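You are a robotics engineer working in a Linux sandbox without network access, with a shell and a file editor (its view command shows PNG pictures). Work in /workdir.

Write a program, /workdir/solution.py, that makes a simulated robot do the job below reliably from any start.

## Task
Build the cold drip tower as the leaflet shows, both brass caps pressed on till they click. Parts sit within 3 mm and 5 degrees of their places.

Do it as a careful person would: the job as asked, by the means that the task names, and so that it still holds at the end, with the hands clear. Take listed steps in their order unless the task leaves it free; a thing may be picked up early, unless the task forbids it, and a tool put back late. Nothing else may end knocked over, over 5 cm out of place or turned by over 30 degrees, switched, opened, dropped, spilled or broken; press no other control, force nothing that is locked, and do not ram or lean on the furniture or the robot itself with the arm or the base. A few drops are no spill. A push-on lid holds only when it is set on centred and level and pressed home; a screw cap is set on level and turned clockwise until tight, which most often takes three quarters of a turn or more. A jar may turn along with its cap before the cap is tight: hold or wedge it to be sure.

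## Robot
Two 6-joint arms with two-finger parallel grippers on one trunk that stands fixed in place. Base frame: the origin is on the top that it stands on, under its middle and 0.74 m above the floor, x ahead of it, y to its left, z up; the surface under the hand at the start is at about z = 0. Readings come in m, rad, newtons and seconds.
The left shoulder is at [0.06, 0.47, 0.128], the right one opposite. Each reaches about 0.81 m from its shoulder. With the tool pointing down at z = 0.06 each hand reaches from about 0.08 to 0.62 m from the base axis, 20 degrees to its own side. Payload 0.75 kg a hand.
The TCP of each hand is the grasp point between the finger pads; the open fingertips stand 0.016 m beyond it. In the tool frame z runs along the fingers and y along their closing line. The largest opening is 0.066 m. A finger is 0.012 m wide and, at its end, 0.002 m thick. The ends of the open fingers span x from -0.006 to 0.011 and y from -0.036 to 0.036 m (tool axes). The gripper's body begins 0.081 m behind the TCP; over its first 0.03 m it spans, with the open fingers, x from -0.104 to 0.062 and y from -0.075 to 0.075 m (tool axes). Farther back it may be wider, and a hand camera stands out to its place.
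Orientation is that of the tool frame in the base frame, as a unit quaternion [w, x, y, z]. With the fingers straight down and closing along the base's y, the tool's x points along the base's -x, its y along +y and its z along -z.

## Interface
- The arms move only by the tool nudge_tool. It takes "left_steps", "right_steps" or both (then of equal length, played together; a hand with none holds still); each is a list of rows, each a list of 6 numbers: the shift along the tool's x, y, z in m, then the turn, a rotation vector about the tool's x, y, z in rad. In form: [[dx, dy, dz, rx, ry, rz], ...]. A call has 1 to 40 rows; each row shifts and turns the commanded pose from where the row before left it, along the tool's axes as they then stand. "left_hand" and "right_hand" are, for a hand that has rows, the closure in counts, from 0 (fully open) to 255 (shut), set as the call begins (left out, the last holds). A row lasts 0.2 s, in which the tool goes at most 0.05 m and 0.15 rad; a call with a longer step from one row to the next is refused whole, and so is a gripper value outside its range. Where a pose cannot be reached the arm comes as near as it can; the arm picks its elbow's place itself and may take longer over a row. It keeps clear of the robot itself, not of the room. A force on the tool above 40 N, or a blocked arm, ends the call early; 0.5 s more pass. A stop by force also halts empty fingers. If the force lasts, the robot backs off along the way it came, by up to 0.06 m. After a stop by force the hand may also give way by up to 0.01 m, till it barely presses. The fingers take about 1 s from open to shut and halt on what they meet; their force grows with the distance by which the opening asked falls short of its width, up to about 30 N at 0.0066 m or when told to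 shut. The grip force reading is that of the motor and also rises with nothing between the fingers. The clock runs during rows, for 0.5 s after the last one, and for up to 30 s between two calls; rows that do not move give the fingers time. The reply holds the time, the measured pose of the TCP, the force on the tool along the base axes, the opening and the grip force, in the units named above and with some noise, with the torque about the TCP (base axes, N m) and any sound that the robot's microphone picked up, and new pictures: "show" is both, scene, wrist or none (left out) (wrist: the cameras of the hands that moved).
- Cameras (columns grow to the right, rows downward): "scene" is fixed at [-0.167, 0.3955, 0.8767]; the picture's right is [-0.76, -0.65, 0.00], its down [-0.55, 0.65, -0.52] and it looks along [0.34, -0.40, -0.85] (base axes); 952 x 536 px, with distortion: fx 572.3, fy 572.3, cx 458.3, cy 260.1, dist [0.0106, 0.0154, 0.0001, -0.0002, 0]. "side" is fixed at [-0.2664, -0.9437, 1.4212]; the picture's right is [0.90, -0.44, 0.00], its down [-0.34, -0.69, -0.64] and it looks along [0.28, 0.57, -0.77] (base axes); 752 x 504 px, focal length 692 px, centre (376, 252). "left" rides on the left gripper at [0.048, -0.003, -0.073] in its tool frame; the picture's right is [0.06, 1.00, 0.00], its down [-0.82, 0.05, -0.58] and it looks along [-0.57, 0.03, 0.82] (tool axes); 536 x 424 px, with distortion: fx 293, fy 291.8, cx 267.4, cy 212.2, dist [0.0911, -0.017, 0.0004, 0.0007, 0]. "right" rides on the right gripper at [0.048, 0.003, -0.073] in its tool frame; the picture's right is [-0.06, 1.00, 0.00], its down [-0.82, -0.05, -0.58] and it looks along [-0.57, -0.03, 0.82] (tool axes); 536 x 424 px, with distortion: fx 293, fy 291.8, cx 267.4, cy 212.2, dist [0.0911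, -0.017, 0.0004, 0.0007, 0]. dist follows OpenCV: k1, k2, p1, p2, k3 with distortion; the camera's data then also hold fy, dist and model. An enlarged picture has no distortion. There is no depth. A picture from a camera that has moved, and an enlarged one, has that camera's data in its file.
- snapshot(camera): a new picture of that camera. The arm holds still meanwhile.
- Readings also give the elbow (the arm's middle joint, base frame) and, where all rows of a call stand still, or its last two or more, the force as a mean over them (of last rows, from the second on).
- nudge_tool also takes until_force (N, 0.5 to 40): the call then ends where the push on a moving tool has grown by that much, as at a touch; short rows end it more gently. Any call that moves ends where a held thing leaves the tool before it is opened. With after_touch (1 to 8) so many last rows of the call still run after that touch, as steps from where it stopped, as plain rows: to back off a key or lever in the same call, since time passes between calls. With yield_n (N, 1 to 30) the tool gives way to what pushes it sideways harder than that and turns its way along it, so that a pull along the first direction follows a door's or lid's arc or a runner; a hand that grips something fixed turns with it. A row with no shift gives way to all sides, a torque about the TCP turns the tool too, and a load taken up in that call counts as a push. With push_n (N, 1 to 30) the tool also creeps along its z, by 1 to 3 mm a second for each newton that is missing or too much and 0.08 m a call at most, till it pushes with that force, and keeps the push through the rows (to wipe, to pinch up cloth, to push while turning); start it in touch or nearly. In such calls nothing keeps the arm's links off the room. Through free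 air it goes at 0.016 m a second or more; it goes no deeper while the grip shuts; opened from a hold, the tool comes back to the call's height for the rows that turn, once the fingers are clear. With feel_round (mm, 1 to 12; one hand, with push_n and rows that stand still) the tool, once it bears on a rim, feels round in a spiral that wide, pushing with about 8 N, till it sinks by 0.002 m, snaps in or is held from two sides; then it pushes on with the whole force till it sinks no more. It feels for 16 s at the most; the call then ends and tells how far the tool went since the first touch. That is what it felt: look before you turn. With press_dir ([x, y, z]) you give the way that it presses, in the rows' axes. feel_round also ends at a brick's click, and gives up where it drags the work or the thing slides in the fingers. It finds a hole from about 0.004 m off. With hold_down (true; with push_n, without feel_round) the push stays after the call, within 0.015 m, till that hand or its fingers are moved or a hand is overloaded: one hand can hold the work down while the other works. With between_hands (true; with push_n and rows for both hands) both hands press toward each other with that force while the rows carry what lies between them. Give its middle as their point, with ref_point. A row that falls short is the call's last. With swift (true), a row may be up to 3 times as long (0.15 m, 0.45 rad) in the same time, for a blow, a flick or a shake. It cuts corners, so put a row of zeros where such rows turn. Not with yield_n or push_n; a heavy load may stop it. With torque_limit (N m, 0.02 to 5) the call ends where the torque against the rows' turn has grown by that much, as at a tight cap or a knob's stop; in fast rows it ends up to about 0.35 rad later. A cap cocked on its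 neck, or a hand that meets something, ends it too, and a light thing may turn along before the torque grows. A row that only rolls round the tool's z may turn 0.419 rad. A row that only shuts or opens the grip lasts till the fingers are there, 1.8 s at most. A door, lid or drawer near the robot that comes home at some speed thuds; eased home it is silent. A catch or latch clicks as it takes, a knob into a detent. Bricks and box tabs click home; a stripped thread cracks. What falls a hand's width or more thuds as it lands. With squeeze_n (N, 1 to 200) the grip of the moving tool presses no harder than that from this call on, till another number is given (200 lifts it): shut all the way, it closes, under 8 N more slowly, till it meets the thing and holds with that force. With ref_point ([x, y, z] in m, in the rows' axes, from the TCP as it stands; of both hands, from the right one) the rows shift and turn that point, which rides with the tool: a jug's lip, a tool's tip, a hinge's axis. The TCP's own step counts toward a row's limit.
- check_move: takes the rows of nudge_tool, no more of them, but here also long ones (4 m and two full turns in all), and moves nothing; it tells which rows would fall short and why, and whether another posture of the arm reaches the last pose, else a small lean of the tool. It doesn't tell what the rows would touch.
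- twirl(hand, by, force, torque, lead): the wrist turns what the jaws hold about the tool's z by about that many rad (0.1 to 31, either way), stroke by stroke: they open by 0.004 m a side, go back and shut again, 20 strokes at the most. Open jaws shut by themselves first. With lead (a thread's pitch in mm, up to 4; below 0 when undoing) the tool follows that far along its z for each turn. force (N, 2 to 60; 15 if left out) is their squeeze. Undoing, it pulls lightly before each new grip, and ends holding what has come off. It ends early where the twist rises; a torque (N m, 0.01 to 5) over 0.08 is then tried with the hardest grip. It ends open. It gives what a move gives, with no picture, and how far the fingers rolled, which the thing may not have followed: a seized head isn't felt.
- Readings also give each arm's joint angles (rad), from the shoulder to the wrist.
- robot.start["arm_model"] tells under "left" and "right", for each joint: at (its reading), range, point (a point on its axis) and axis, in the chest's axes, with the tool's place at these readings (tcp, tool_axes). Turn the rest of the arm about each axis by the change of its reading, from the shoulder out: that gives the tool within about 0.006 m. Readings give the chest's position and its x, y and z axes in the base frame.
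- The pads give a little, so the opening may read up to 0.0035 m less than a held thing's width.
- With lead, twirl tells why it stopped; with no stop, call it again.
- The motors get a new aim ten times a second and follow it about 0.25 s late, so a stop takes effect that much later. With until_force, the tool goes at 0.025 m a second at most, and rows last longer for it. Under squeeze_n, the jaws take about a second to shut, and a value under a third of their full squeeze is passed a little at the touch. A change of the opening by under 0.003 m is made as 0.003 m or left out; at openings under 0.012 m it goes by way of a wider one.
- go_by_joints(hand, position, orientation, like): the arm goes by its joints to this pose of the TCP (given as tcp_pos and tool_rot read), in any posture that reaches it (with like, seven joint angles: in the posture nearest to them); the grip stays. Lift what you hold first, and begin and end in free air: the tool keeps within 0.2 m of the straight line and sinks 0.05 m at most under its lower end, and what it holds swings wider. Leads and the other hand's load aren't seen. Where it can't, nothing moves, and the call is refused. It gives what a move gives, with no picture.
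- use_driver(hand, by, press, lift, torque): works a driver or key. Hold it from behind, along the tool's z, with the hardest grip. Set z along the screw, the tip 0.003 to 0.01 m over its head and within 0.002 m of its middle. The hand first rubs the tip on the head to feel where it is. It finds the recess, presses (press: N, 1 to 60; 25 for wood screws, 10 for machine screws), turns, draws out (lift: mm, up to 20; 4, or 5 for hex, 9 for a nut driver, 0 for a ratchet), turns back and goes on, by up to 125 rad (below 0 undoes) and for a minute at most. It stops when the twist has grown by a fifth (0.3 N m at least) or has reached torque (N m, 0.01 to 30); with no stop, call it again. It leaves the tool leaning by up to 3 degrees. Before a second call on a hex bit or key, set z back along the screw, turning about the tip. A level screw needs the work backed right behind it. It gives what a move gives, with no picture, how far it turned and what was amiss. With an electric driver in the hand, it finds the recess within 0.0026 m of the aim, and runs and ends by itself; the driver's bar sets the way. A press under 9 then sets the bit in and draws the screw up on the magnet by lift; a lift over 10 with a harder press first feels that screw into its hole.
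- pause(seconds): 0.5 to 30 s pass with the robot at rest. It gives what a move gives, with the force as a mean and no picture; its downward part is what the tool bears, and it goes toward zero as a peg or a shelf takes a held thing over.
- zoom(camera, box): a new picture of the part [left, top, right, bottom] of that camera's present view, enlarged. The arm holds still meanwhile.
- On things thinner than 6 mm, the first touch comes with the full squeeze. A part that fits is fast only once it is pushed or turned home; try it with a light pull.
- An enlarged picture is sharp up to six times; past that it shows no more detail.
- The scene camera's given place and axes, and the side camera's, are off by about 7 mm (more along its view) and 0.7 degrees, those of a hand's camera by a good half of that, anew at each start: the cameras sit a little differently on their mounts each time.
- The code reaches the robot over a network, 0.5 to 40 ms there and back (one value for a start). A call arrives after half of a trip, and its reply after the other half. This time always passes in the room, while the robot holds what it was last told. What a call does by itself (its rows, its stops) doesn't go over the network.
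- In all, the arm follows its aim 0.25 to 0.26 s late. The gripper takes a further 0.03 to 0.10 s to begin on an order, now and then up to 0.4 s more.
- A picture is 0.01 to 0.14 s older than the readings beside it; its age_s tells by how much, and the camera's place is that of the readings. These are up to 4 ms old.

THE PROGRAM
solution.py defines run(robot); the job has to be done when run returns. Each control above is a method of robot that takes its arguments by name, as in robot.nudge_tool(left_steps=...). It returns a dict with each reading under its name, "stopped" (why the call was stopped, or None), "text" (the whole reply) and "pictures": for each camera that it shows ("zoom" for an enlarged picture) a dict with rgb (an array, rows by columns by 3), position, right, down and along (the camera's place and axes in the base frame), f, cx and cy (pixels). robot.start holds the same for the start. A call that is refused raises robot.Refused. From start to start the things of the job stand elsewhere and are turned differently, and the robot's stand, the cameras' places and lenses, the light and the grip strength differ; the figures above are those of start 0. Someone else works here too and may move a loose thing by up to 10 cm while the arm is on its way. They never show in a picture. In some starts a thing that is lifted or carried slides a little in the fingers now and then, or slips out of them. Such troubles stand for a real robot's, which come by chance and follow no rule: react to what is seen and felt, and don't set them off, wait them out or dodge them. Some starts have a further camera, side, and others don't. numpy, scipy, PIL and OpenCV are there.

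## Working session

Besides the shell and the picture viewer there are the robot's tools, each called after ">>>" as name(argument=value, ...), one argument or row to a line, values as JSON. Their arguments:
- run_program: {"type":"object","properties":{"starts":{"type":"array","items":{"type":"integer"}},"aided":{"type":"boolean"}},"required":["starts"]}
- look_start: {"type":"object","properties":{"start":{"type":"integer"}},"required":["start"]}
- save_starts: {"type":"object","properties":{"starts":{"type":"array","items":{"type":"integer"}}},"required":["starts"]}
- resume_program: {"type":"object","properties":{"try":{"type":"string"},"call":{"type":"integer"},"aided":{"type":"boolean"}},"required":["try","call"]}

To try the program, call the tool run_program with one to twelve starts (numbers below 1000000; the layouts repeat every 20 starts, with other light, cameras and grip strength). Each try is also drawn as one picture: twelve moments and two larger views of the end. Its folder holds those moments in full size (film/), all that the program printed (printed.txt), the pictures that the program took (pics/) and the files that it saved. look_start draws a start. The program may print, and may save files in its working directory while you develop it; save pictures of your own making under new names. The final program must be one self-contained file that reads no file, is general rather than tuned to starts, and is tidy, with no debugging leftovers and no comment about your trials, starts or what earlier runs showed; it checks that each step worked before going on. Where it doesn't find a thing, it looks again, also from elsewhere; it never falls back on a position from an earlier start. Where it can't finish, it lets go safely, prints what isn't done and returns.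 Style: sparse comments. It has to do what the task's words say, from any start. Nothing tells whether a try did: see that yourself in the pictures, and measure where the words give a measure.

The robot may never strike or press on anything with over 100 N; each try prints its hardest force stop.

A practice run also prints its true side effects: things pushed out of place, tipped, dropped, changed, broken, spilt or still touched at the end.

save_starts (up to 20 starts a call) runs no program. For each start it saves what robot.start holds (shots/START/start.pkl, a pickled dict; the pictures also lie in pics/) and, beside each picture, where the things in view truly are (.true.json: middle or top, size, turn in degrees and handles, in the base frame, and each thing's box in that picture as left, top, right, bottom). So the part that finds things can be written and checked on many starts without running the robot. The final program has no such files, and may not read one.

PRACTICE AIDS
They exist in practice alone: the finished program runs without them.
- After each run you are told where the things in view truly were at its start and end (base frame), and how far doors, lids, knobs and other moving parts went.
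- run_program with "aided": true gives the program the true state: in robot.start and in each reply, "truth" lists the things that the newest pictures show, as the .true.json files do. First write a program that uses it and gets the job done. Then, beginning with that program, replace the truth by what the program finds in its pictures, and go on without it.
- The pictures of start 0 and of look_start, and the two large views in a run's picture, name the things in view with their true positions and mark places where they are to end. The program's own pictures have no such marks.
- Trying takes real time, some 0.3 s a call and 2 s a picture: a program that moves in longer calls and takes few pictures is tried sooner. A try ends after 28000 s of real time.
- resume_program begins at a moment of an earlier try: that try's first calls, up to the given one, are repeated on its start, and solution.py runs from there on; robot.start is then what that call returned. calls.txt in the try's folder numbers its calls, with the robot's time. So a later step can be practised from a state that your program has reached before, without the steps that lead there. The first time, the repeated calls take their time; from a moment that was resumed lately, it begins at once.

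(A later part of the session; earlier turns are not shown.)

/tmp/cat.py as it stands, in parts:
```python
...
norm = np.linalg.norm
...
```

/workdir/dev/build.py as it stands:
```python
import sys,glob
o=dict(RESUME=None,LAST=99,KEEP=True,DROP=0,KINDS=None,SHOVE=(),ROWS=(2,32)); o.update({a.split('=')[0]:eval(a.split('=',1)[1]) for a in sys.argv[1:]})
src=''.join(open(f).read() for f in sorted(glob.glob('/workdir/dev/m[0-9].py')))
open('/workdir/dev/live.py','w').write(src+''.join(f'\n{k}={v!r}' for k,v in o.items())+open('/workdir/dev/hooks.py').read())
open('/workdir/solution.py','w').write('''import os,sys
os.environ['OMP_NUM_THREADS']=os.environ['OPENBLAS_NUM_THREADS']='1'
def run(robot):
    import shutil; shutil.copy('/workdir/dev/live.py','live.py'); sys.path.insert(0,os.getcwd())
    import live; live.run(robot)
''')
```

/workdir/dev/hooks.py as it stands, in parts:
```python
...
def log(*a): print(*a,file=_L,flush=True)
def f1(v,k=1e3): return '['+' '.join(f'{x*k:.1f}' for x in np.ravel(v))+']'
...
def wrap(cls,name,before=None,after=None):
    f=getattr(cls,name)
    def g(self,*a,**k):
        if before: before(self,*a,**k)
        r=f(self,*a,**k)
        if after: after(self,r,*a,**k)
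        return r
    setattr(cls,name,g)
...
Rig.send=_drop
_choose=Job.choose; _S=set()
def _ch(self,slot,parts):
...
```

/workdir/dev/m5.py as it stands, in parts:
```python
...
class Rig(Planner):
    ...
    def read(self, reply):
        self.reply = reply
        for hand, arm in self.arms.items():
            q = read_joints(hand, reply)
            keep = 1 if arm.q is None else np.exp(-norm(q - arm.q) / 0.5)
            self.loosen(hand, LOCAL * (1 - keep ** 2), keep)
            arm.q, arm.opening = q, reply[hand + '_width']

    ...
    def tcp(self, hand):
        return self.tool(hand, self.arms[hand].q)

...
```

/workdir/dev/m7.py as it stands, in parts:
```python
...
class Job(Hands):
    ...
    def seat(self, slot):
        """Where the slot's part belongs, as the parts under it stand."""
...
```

```bash
cd /workdir/runs/041_start147; awk 'NR>=285 && NR<=520{printf "%s:%s:%s ", $1,$2,substr($4,1,1)}' calls.txt; echo; ls pics/*.png | sed 's/pics.//; s/.png//; s/_right/R/; s/_left/L/' | sort -n | tr '\n' ' ' | cut -c1-3000
```

```text
285:433.7:n 286:435.1:n 287:436.2:n 288:438.2:n 289:440.1:n 290:440.1:s 291:440.2:s 292:444.5:n 293:444.6:s 294:447.1:n 295:447.2:s 296:449.3:n 297:451.2:n 298:453.0:n 299:453.7:g 300:455.3:n 301:458.0:n 302:463.0:n 303:463.0:s 304:467.6:n 305:467.6:s 306:471.1:n 307:471.1:s 308:473.6:n 309:473.6:s 310:476.1:n 311:476.1:s 312:479.2:n 313:479.3:s 314:482.9:n 315:482.9:s 316:486.5:n 317:486.6:s 318:489.1:n 319:489.1:s 320:491.6:n 321:491.6:s 322:493.4:n 323:493.4:s 324:506.4:n 325:512.6:n 326:512.6:s 327:520.0:n 328:520.0:s 329:524.2:n 330:524.2:s 331:528.1:n 332:528.1:s 333:536.5:n 334:536.5:s 335:539.2:n 336:539.2:s 337:541.6:n 338:542.6:n 339:543.5:n 340:544.5:n 341:546.4:n 342:548.2:n 343:553.4:n 344:557.7:n 345:557.7:s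 346:557.8:s 347:560.2:n 348:561.3:n 349:561.4:s 350:561.4:s 351:563.2:n 352:564.4:n 353:565.3:n 354:566.2:n 355:567.6:n 356:568.7:n 357:570.6:n 358:570.7:s 359:570.7:s 360:575.7:n 361:575.7:s 362:578.3:n 363:578.3:s 364:579.6:n 365:582.9:n 366:590.9:n 367:590.9:s 368:595.7:n 369:595.8:s 370:598.7:n 371:598.7:s 372:600.8:n 373:600.8:s 374:603.3:n 375:603.4:s 376:606.7:n 377:606.7:s 378:610.4:n 379:610.4:s 380:614.1:n 381:614.1:s 382:616.6:n 383:616.6:s 384:618.9:n 385:618.9:s 386:620.7:n 387:620.7:s 388:632.3:n 389:638.0:n 390:638.1:s 391:645.1:n 392:645.2:s 393:649.1:n 394:649.2:s 395:653.0:n 396:653.0:s 397:663.8:n 398:670.2:n 399:670.2:s 400:674.3:n 401:674.3:s 402:679.3:n 403:679.3:s 404:695.7:n 405:698.9:n 406:698.9:s 407:703.5:n 408:703.5:s 409:707.8:n 410:707.8:s 411:727.2:n 412:727.2:s 413:731.8:n 414:731.8:s 415:735.4:n 416:735.4:s 417:737.9:n 418:737.9:s 419:740.6:n 420:740.6:s 421:743.8:n 422:743.8:s 423:747.5:n 424:747.5:s 425:751.2:n 426:751.2:s 427:753.4:n 428:753.4:s 429:756.0:n 430:756.0:s 431:758.0:n 432:758.0:s 433:777.9:n 434:778.0:s 435:780.5:n 436:780.5:s 437:782.5:n 438:783.5:n 439:785.4:n 440:787.1:n 441:792.3:n 442:798.9:n 443:798.9:s 444:799.0:s 445:801.2:n 446:802.4:n 447:802.4:s 448:802.5:s 449:804.1:n 450:805.3:n 451:806.2:n 452:807.2:n 453:808.2:n 454:809.2:n 455:810.5:n 456:811.6:n 457:813.6:n 458:813.6:s 459:813.7:s 460:819.4:n 461:819.5:s 462:822.2:n 463:822.2:s 464:824.5:n 465:825.5:n 466:827.2:n 467:829.1:n 468:831.2:n 469:834.3:n 470:834.3:s 471:834.4:s 472:836.7:n 473:839.3:n 474:839.3:s 475:843.5:n 476:843.5:s 477:846.0:n 478:847.3:n 479:848.5:n 480:850.4:n 481:850.4:s 482:851.7:n 483:853.7:n 484:858.9:n 485:858.9:s 486:863.3:n 487:863.4:s 488:866.7:n 489:866.7:s 490:869.2:n 491:869.2:s 492:872.0:n 493:872.0:s 494:875.2:n 495:875.2:s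 496:878.3:n 497:878.3:s 498:881.8:n 499:881.8:s 500:884.0:n 501:884.1:s 502:886.1:n 503:886.1:s 504:887.8:n 505:887.8:s 506:894.4:n 507:894.4:s 508:896.8:n 509:896.9:s 510:899.1:n 511:900.0:n 512:901.0:n 513:902.7:n 514:904.7:n 515:906.1:n 516:909.8:n 517:909.9:s 518:909.9:s 519:912.2:n 520:914.8:n 
000L 000R 000_scene 000_side 005L 006R 008L 009R 012L 013R 015L 016R 018L 019R 022L 023R 025L 026R 029L 030R 032L 033R 035L 036R 039L 040R 043L 045L 053L 054R 058L 059R 065L 066R 068L 071L 078L 079R 083L 084R 090L 091R 094L 096L 104L 105R 108L 109R 115L 116R 118L 121L 128L 129R 132L 133R 140L 141R 144R 146R 155L 156R 159L 160R 170L 171R 174L 176L 184L 185R 188L 189R 193L 194R 200L 201R 203L 205L 212L 213R 216L 217R 228L 229R 231L 234L 240L 241R 244L 245R 250L 251R 255L 256R 258R 260R 267L 268R 271L 272R 279L 280R 282R 284R 291L 292R 295L 296R 302L 303R 305L 308L 314L 315R 318L 319R 327L 328R 330L 332L 341L 343L 345L 347L 349L 351L 354L 356L 358L 360L 362L 366L 368L 370L 372L 374R 376R 386L 387R 390L 391R 400L 401R 403L 405L 409L 411L 413L 416L 418L 420L 422L 424L 426L 428L 430L 434L 436L 438L 440L 443L 446L 448L 451R 453R 455R 458R 460R 462R 464R 466R 468R 470R 472R 474R 476R 478R 481L 483L 490L 491R 494L 495R 505L 506R 509R 511R 518L 519R 522R 524R 529R 533R 536R 538R 540R 542R 544R 546R 548R 550R 552R 554R 556R 558R 567L 568R 571R 573R 578R 582R 584R 586R 588R 590R 592R 594R 596R 599R 601R 603R 605R 607R 614L 615R 618R 620R 625R 630R 632R 634R 636R 638R 640R 642R 644R 646R 648R 650R 652R 654R 662L 663R 666R 668R 673R 677R 679R 681R 683R 685R 687R 689R 691R 693R 696R 698R 700R 702R 709L 710R 713R 715R 720R 724R 726R 729R 731R 733R 735R 737R 739R 741R 743R 745R 747R 749R 755L 756R 759R 761R 767R 772R 774R 776R 778R 780R 782R 784R 786R 788R 790R 792R 794R 796R 803L 804R 807R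 809R 814R 819R 821R 823R 825R 827R 829R 831R 833R 835R 837R 839R 841R 844R 853L 854R 857R 859R 864R 868R 870R 872R 874R 876R 878R 880R 882R 884R 886R 888R 891R 893R 899L 900R 903R 905R 910R 915R 917R 919R 921R 923R 925R 927R 929R 931R 933R 935R 938R 940R 946L 947R 950R 952R 957R 962R 964R 966R 968R 970R 972R 974R 976R 978R 980R 982R 984R 987R 993L 994R 997R 999R 1004R 1009R 1011R 1013R 1015R 1017R 1019R 1021R 1023R 1025R 1027R 1029R 1031R 1033R 1043L 1044R 1047R 1049R 1054R 1059R 1061R 1063R 1065R 1067R 1069R 1071R 1073R 1075R 1077R 1079R 1081R 1083R 1091L 1092R 1095R 1097R 1102R 1106R 1108R 1110R 1112R 1114R 1116R 1118R 1120R 1122R 1124R 1126R 1128R 1130R 1138L 1139R 1142R 1144R 1150R 1155L 1157L 1159L 1162R 1164R 1166R 
```

```bash
cd /workdir/runs/041_start147/pics; python3 - <<'E'
import cv2,numpy as np
names=['490_left','491_right','494_left','495_right','505_left','506_right','518_left','519_right','567_left','568_right','614_left','615_right']
ims=[]
for n in names:
    im=cv2.imread(n+'.png'); im=(255*(im/255.)**0.7).astype(np.uint8); cv2.putText(im,n,(5,20),0,0.7,(0,255,255),2); ims.append(im)
cv2.imwrite('/tmp/a.jpg',np.vstack([np.hstack(ims[i:i+4]) for i in (0,4,8)]),[1,88])
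E
```

```text
(no output)
```

View /tmp/a.jpg

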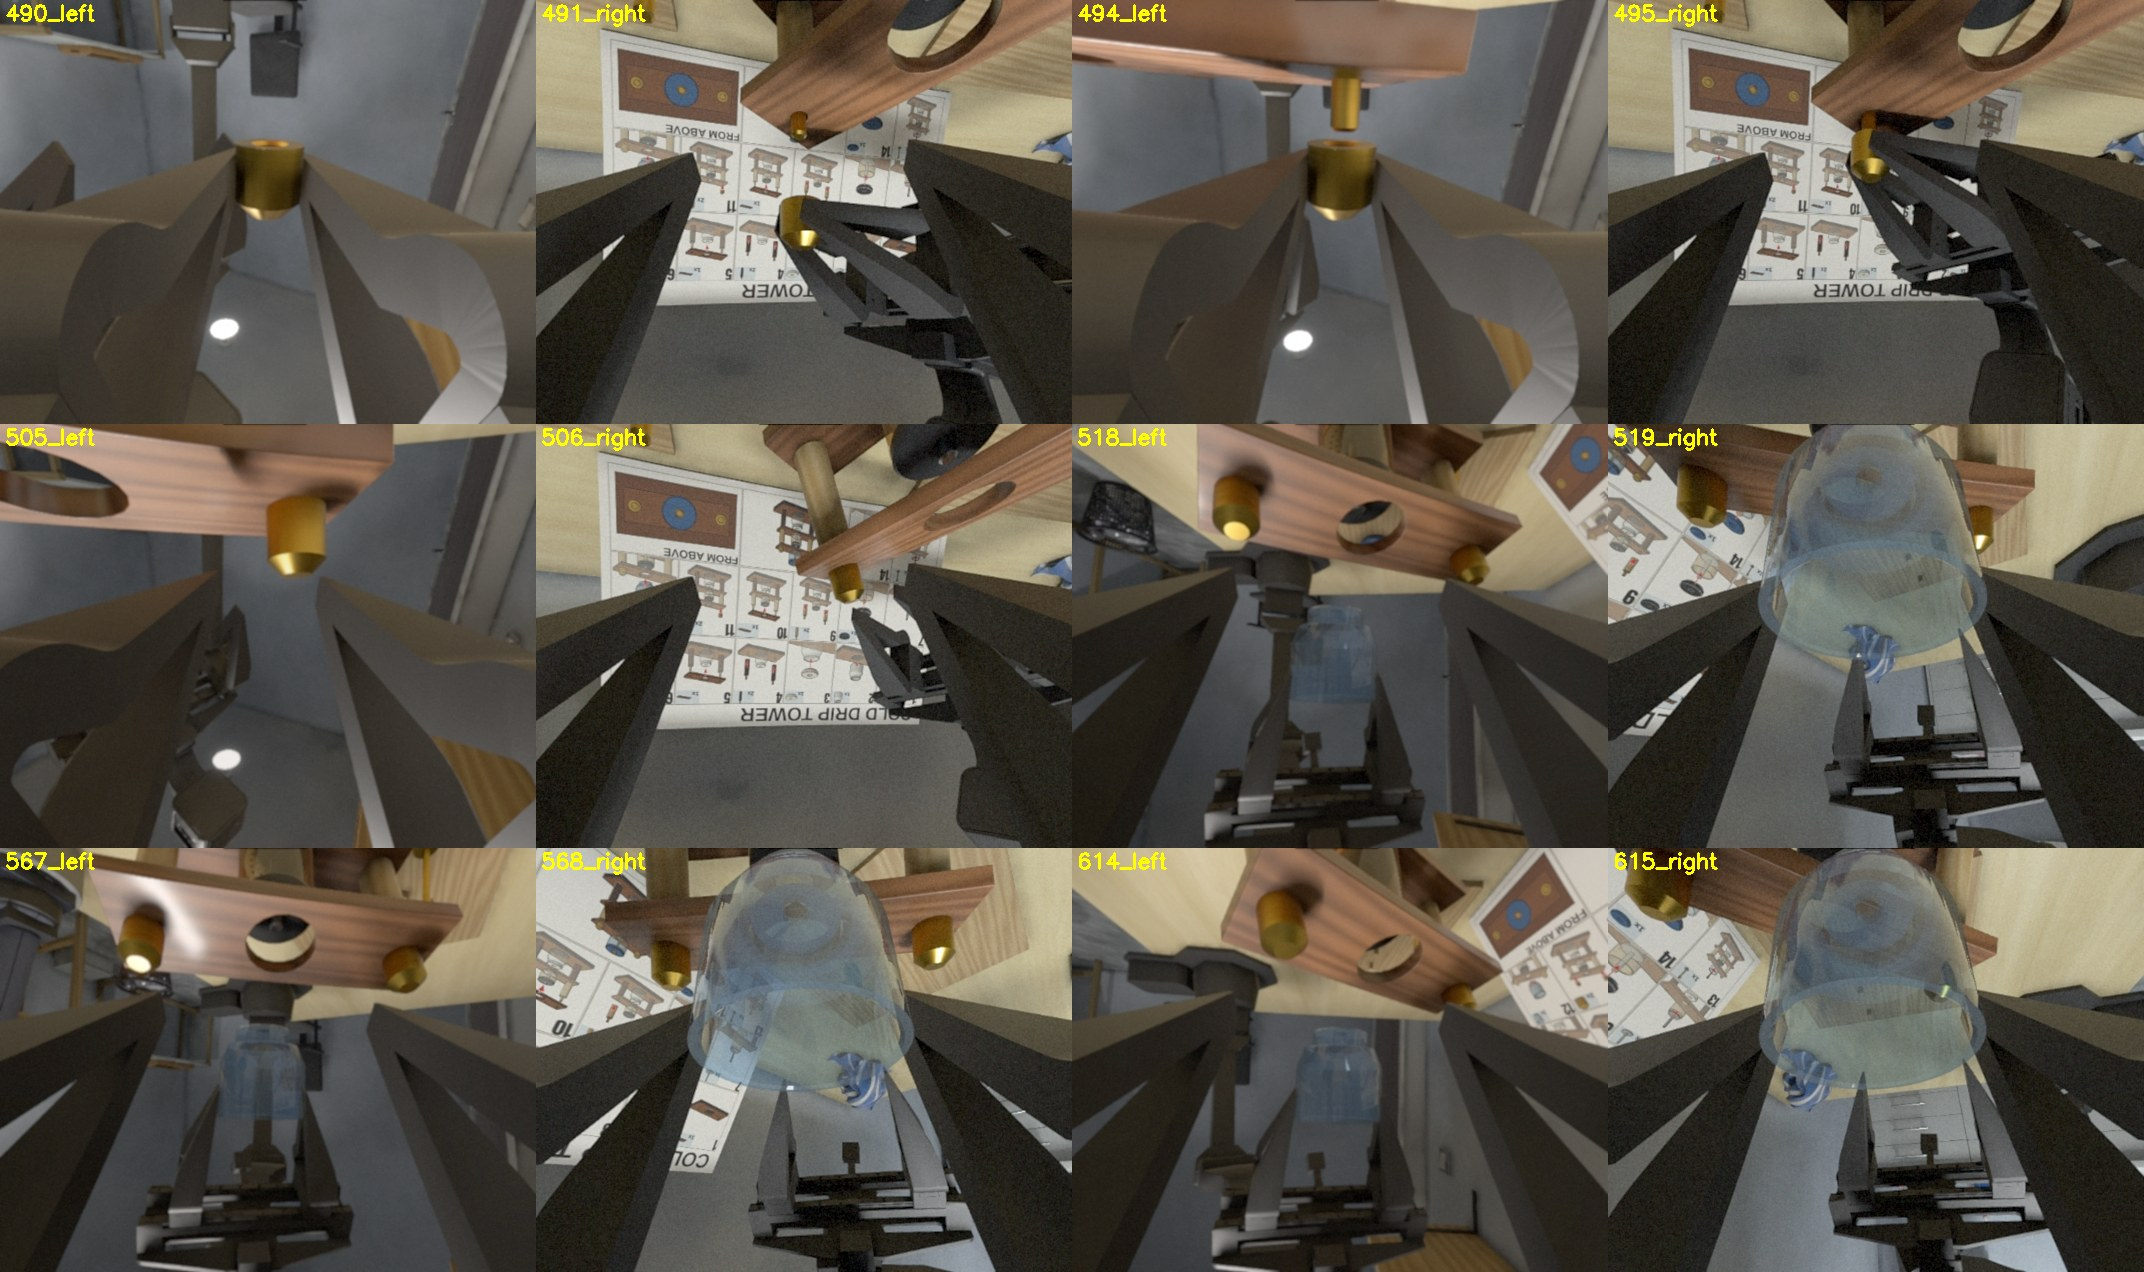

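```bash
cd /workdir/dev; cp -r bak5 bak5_old 2>/dev/null; mkdir -p bak6; cp m[1-7].py hooks.py bak6/; python3 - <<'E'
s=open('hooks.py').read()
s=s.replace("_choose=Job.choose;","""def _sent(self,r,rows,*a,**k):
    cur=getattr(self,'cur',None)
    if cur is not None and cur.kind=='cap' and all(c.thing for c in cur.carriers):
        for h in rows:
            T=self.tcp(h); S=self.seat(cur); d=S[:3,:3].T@(T[:3,3]-S[:3,3])
            if norm(d)<0.1 and (self.arms[h].load or self.clicked): log(f'      c{self.robot.n} tcp-seat {f1(d)} z {f1(S[:3,:3].T@T[:3,2],1)} F {f1(S[:3,:3].T@np.array(self.reply[h+"_ft_force"]),1)} q {f1(self.arms[h].q,1)} cmd-q {f1(self.arms[h].aim-self.arms[h].q)} w {self.arms[h].opening*1e3:.1f}')
wrap(Rig,'send',after=_sent)
_choose=Job.choose;""")
open('hooks.py','w').write(s)
E
rm -rf bak5_old; python3 build.py LAST=13 KEEP=False
```

```text
(no output)
```

>>> run_program(
  starts=[147],
)

```text
start 147: the program ran to its end; ended at 507 s after 339 calls; force stops 0; side effects: none; picture: runs/042_start147/film.png
truly, at the start (base frame, m): drip tower base middle [0.298, -0.017, 0.017], turned 143.0 degrees; long dark post middle [0.368, 0.33, 0.064], turned -90.0 degrees; short pale post middle [0.368, -0.31, 0.057], turned -90.0 degrees; wooden deck middle [0.427, 0.346, 0.015], turned 91.0 degrees; long dark post middle [0.368, 0.27, 0.064], turned -90.0 degrees; short pale post middle [0.368, -0.37, 0.057], turned -90.0 degrees; wooden deck middle [0.436, -0.305, 0.015], turned -90.0 degrees; glass carafe middle [0.325, 0.155, 0.04], turned 25.0 degrees; white carafe lid middle [0.234, 0.179, 0.017], turned 115.0 degrees; amber coffee chamber middle [0.293, 0.325, 0.037], turned -90.0 degrees; filter plunger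 middle [0.31, 0.259, 0.037], turned 57.0 degrees; black chamber lid middle [0.204, 0.311, 0.017], turned 116.0 degrees; blue water glass middle [0.271, -0.197, 0.04], turned 139.0 degrees; drip needle middle [0.397, -0.158, 0.051], turned 27.0 degrees; blue lid middle [0.286, -0.379, 0.017], turned 11.0 degrees; brass cap middle [0.436, 0.142, 0.021], turned -90.0 degrees
truly, at the end (base frame, m): drip tower base middle [0.298, -0.017, 0.017], turned 143.0 degrees; long dark post middle [0.356, -0.061, 0.074], turned -111.0 degrees; short pale post middle [0.356, -0.06, 0.161], turned -57.0 degrees; wooden deck middle [0.298, -0.017, 0.189], turned 144.0 degrees; long dark post middle [0.24, 0.025, 0.074], turned -118.0 degrees; short pale post middle [0.239, 0.025, 0.161], turned -17.0 degrees; wooden deck middle [0.298, -0.018, 0.109], turned 143.0 degrees; glass carafe middle [0.298, -0.018, 0.044], turned 3.0 degrees; white carafe lid middle [0.298, -0.019, 0.075], turned 127.0 degrees; amber coffee chamber middle [0.298, -0.018, 0.129], turned -131.0 degrees; filter plunger middle [0.298, -0.018, 0.145], turned 70.0 degrees; black chamber lid middle [0.298, -0.018, 0.157], turned -166.0 degrees; blue water glass middle [0.271, -0.197, 0.04], turned 139.0 degrees; drip needle middle [0.397, -0.158, 0.051], turned 27.0 degrees; blue lid middle [0.286, -0.379, 0.017], turned 11.0 degrees; brass cap middle [0.239, 0.025, 0.205], turned -100.0 degrees
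```

```bash
cd /workdir; grep -n "FILL 11" -A60 runs/042_start147/log.txt | cut -c1-210 | grep -E "tcp-seat|take|pressed|FILL" | head -40; cat > solution.py <<'E'
def run(robot):
    s=robot.start
    print({k:v for k,v in s.items() if k.startswith('left') or k in('clock','stopped')}); print([l for l in s.get('text','').split('\n') if 'heard' in l])
    r=robot.snapshot(camera='right')
    print([(t.get('name'),t.get('middle')) for t in r.get('truth',[]) if any(w in t.get('name','') for w in('deck','cap','pale'))])
E
```

```text
167:FILL 11 cap call 287 cpu 87
168- take left cap at [439.1 137.5 10.1] lean 0 tilt 0.50
173-      c297 tcp-seat [-2.0 1.8 73.0] z [0.4 -0.3 -0.9] F [0.2 0.6 -2.7] q [1.1 0.1 1.4 0.1 1.2 -0.3] cmd-q [-3.1 -35.9 -18.6 6.2 2.0 -8.4] w 17.8
175-      c300 tcp-seat [-1.7 1.1 46.6] z [0.4 -0.3 -0.9] F [5.0 -2.8 1.9] q [1.1 0.1 1.5 0.1 1.1 -0.3] cmd-q [-4.8 -39.8 5.2 5.8 -12.5 -3.4] w 17.8
177-      c301 tcp-seat [-1.6 0.9 38.5] z [0.4 -0.3 -0.9] F [4.7 -3.7 1.0] q [1.1 0.1 1.6 0.1 1.0 -0.3] cmd-q [-2.9 -38.6 4.3 -2.0 -10.6 -0.3] w 17.8
180-      c304 tcp-seat [-1.4 1.7 33.5] z [0.4 -0.3 -0.9] F [3.6 -2.0 1.5] q [1.1 0.1 1.6 0.1 1.0 -0.3] cmd-q [-3.9 -37.8 7.0 4.2 -13.2 -1.9] w 17.8
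182-      c305 tcp-seat [-1.2 1.6 25.3] z [0.4 -0.3 -0.9] F [-0.6 0.1 1.0] q [1.1 0.1 1.6 0.1 1.0 -0.3] cmd-q [-2.0 -0.4 -2.0 -2.2 -3.3 2.8] w 17.8
184-      c306 tcp-seat [-0.7 1.6 21.6] z [0.4 -0.3 -0.9] F [1.0 -1.0 5.1] q [1.1 0.1 1.6 0.1 1.0 -0.3] cmd-q [-0.5 0.9 2.0 0.9 -4.4 -2.0] w 17.8
186-      c307 tcp-seat [-0.0 1.0 21.1] z [0.4 -0.3 -0.9] F [0.2 0.0 9.0] q [1.1 0.1 1.6 0.1 1.0 -0.3] cmd-q [-1.8 17.0 -2.1 -4.1 6.1 -0.3] w 17.8
188-      c308 tcp-seat [-0.7 1.7 19.9] z [0.4 -0.3 -0.9] F [-3.9 1.0 12.4] q [1.1 0.1 1.6 0.1 1.0 -0.3] cmd-q [-1.8 27.5 4.1 -3.3 2.9 -0.1] w 17.8
189-      c309 tcp-seat [-0.6 1.5 19.9] z [0.4 -0.3 -0.9] F [2.0 -0.3 1.6] q [1.1 0.1 1.6 0.1 1.0 -0.3] cmd-q [-1.9 -18.5 -8.2 -0.5 -2.2 -0.3] w 17.8
190-   pressed True [0.9 0.0 -0.2]
191-      c310 tcp-seat [-0.7 1.5 19.9] z [0.4 -0.3 -0.9] F [0.7 0.7 1.1] q [1.1 0.1 1.6 0.1 1.0 -0.3] cmd-q [-2.3 -18.1 -8.6 0.5 -2.0 -0.4] w 31.8
192-      c311 tcp-seat [-27.7 25.2 81.8] z [0.4 -0.3 -0.9] F [-0.3 -0.7 -3.5] q [1.1 -0.0 1.6 0.1 1.1 -0.3] cmd-q [-5.8 -31.9 -17.9 3.0 0.4 -3.5] w 31.8
195-FILL 12 cap call 313 cpu 92
196- take right cap at [326.7 -316.1 10.2] lean 0 tilt 0.50
201-      c322 tcp-seat [-0.9 -1.3 74.5] z [0.0 0.5 -0.9] F [-0.0 -5.6 -4.5] q [1.0 0.2 1.3 -0.0 1.2 0.1] cmd-q [5.3 3.4 -24.1 0.6 1.2 -3.9] w 17.8
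203-      c325 tcp-seat [-1.1 -1.0 44.9] z [0.0 0.5 -0.9] F [0.8 6.5 1.6] q [1.0 0.1 1.5 -0.1 1.0 0.2] cmd-q [2.1 -36.8 -5.1 -2.6 -5.4 5.6] w 17.8
205-      c326 tcp-seat [-1.5 -0.1 37.2] z [0.0 0.5 -0.9] F [-0.5 0.7 1.3] q [1.0 0.1 1.5 -0.0 1.0 0.2] cmd-q [-1.9 1.2 -4.4 3.5 -4.2 -0.8] w 17.8
208-      c329 tcp-seat [-1.2 -0.1 30.6] z [0.0 0.5 -0.9] F [0.2 0.2 0.7] q [1.0 0.1 1.5 -0.0 1.0 0.2] cmd-q [-1.5 0.8 -3.9 -1.1 -6.1 -5.0] w 17.8
210-      c330 tcp-seat [-0.1 -0.2 24.4] z [0.0 0.5 -0.9] F [-0.2 0.4 2.3] q [1.0 0.1 1.5 -0.0 0.9 0.2] cmd-q [-1.4 1.4 -3.2 -2.8 -7.4 -1.9] w 17.8
212-      c331 tcp-seat [-0.3 0.7 22.2] z [0.0 0.5 -0.9] F [0.1 1.7 4.3] q [1.0 0.1 1.5 -0.0 0.9 0.2] cmd-q [-2.0 0.8 -0.7 5.7 -5.6 -5.2] w 17.8
214-      c332 tcp-seat [-0.5 1.2 21.2] z [0.0 0.5 -0.9] F [0.8 -1.9 8.0] q [1.0 0.1 1.5 -0.0 0.9 0.2] cmd-q [1.1 19.3 -8.2 1.2 8.1 -0.2] w 17.8
215-      c333 tcp-seat [-0.4 1.6 20.8] z [0.0 0.5 -0.9] F [-0.1 -0.3 13.1] q [1.0 0.1 1.5 -0.0 0.9 0.2] cmd-q [0.6 30.7 -2.3 3.8 13.7 -2.1] w 17.8
217-      c334 tcp-seat [-0.3 1.2 19.3] z [0.0 0.5 -0.9] F [0.4 -2.1 18.9] q [1.0 0.1 1.5 -0.0 0.9 0.2] cmd-q [1.2 41.1 3.4 3.1 14.5 -1.8] w 17.8
218-      c335 tcp-seat [-0.5 1.2 20.0] z [0.0 0.5 -0.9] F [-0.1 0.7 -1.1] q [1.0 0.1 1.5 -0.0 0.9 0.2] cmd-q [0.9 -16.6 -13.1 0.3 -0.9 -1.5] w 17.8
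219-   pressed True [-0.4 0.9 0.0]
220-      c336 tcp-seat [-0.3 2.1 20.3] z [0.0 0.5 -0.9] F [0.1 1.2 0.3] q [1.0 0.1 1.5 -0.0 0.9 0.2] cmd-q [1.6 -17.4 -12.3 -0.5 2.8 -1.7] w 31.8
221-      c337 tcp-seat [-4.1 -33.7 80.9] z [0.0 0.5 -0.9] F [0.4 -0.2 -2.6] q [1.0 0.0 1.5 -0.0 1.1 0.2] cmd-q [-0.0 -33.2 -23.1 4.1 4.6 -5.1] w 31.8
223-FILL 13 glass call 339 cpu 96
```

>>> resume_program(
  try="041_start147",
  call=455,
  aided=true,
)

```text
start 147: the program ran to its end; ended at 811 s after 1 calls; force stops 0; side effects: drip deck0 is still touched; drip cap0 is still touched; picture: runs/043_start147/film.png
truly, at the start (base frame, m): drip tower base middle [0.298, -0.017, 0.017], turned 143.0 degrees; long dark post middle [0.368, 0.33, 0.064], turned -90.0 degrees; short pale post middle [0.368, -0.31, 0.057], turned -90.0 degrees; wooden deck middle [0.427, 0.346, 0.015], turned 91.0 degrees; long dark post middle [0.368, 0.27, 0.064], turned -90.0 degrees; short pale post middle [0.368, -0.37, 0.057], turned -90.0 degrees; wooden deck middle [0.436, -0.305, 0.015], turned -90.0 degrees; glass carafe middle [0.325, 0.155, 0.04], turned 25.0 degrees; white carafe lid middle [0.234, 0.179, 0.017], turned 115.0 degrees; amber coffee chamber middle [0.293, 0.325, 0.037], turned -90.0 degrees; filter plunger middle [0.31, 0.259, 0.037], turned 57.0 degrees; black chamber lid middle [0.204, 0.311, 0.017], turned 116.0 degrees; blue water glass middle [0.271, -0.197, 0.04], turned 139.0 degrees; drip needle middle [0.397, -0.158, 0.051], turned 27.0 degrees; blue lid middle [0.286, -0.379, 0.017], turned 11.0 degrees; brass cap middle [0.436, 0.142, 0.021], turned -90.0 degrees
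truly, at the end (base frame, m): drip tower base middle [0.298, -0.017, 0.017], turned 143.0 degrees; long dark post middle [0.355, -0.06, 0.074], turned -115.0 degrees; short pale post middle [0.355, -0.061, 0.161], turned -63.0 degrees; wooden deck middle [0.297, -0.018, 0.189], turned 143.0 degrees; long dark post middle [0.24, 0.025, 0.074], turned -131.0 degrees; short pale post middle [0.24, 0.025, 0.161], turned -28.0 degrees; wooden deck middle [0.297, -0.017, 0.109], turned 143.0 degrees; glass carafe middle [0.298, -0.018, 0.044], turned 13.0 degrees; white carafe lid middle [0.298, -0.017, 0.075], turned 135.0 degrees; amber coffee chamber middle [0.297, -0.017, 0.129], turned -126.0 degrees; filter plunger middle [0.297, -0.016, 0.145], turned 67.0 degrees; black chamber lid middle [0.297, -0.017, 0.157], turned -173.0 degrees; blue water glass middle [0.271, -0.197, 0.04], turned 139.0 degrees; drip needle middle [0.397, -0.158, 0.051], turned 27.0 degrees; blue lid middle [0.286, -0.379, 0.017], turned 11.0 degrees; brass cap middle [0.355, -0.061, 0.205], turned -93.0 degrees
{'stopped': None, 'clock': 810.5, 'left_tcp_pos': [0.3546, -0.0545, 0.2022], 'left_tool_rot': [0.325, 0.678, 0.42, -0.508], 'left_ft_force': [-0.1, 0.9, 0.1], 'left_moment': [-0.07, 0.05, -0.05], 'left_width': 0.018, 'left_finger_force': 23.5, 'left_joint angles': [0.749, 0.635, 0.0, 1.197, 1.367, 1.215, -1.768], 'left_elbow': [0.2248, 0.3159, 0.3339], "left joints allow a turn about the tool's z of": [1.222, -4.712]}
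[]
[('short pale post', None), ('wooden deck', None), ('short pale post', None), ('wooden deck', None), ('brass cap', None)]
```

>>> resume_program(
  try="041_start147",
  call=456,
  aided=true,
)

```text
start 147: the program ran to its end; ended at 812 s after 1 calls; force stops 0; side effects: drip deck0 is still touched; drip cap0 is still touched; picture: runs/044_start147/film.png
truly, at the start (base frame, m): drip tower base middle [0.298, -0.017, 0.017], turned 143.0 degrees; long dark post middle [0.368, 0.33, 0.064], turned -90.0 degrees; short pale post middle [0.368, -0.31, 0.057], turned -90.0 degrees; wooden deck middle [0.427, 0.346, 0.015], turned 91.0 degrees; long dark post middle [0.368, 0.27, 0.064], turned -90.0 degrees; short pale post middle [0.368, -0.37, 0.057], turned -90.0 degrees; wooden deck middle [0.436, -0.305, 0.015], turned -90.0 degrees; glass carafe middle [0.325, 0.155, 0.04], turned 25.0 degrees; white carafe lid middle [0.234, 0.179, 0.017], turned 115.0 degrees; amber coffee chamber middle [0.293, 0.325, 0.037], turned -90.0 degrees; filter plunger middle [0.31, 0.259, 0.037], turned 57.0 degrees; black chamber lid middle [0.204, 0.311, 0.017], turned 116.0 degrees; blue water glass middle [0.271, -0.197, 0.04], turned 139.0 degrees; drip needle middle [0.397, -0.158, 0.051], turned 27.0 degrees; blue lid middle [0.286, -0.379, 0.017], turned 11.0 degrees; brass cap middle [0.436, 0.142, 0.021], turned -90.0 degrees
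truly, at the end (base frame, m): drip tower base middle [0.298, -0.017, 0.017], turned 143.0 degrees; long dark post middle [0.357, -0.062, 0.074], turned -115.0 degrees; short pale post middle [0.359, -0.064, 0.161], turned -62.0 degrees; wooden deck middle [0.302, -0.021, 0.19], turned 143.0 degrees; long dark post middle [0.242, 0.024, 0.074], turned -130.0 degrees; short pale post middle [0.244, 0.022, 0.161], turned -28.0 degrees; wooden deck middle [0.301, -0.02, 0.11], turned 143.0 degrees; glass carafe middle [0.298, -0.018, 0.044], turned 13.0 degrees; white carafe lid middle [0.298, -0.017, 0.075], turned 135.0 degrees; amber coffee chamber middle [0.301, -0.019, 0.13], turned -126.0 degrees; filter plunger middle [0.301, -0.019, 0.146], turned 67.0 degrees; black chamber lid middle [0.301, -0.019, 0.158], turned -173.0 degrees; blue water glass middle [0.271, -0.197, 0.04], turned 139.0 degrees; drip needle middle [0.397, -0.158, 0.051], turned 27.0 degrees; blue lid middle [0.286, -0.379, 0.017], turned 11.0 degrees; brass cap middle [0.359, -0.065, 0.206], turned -93.0 degrees
{'stopped': None, 'clock': 811.6, 'left_tcp_pos': [0.3536, -0.0554, 0.203], 'left_tool_rot': [0.325, 0.677, 0.42, -0.509], 'left_ft_force': [-0.7, 0.8, 0.9], 'left_mean force': [-1.1, 0.35, 0.84], 'left_moment': [0.0, 0.07, -0.05], 'left_width': 0.0318, 'left_finger_force': 0.1, 'left_joint angles': [0.752, 0.635, 0.0, 1.197, 1.368, 1.215, -1.768], 'left_elbow': [0.225, 0.3162, 0.3342], "left joints allow a turn about the tool's z of": [1.222, -4.712]}
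[]
[('short pale post', None), ('wooden deck', None), ('short pale post', None), ('wooden deck', None), ('brass cap', None)]
```

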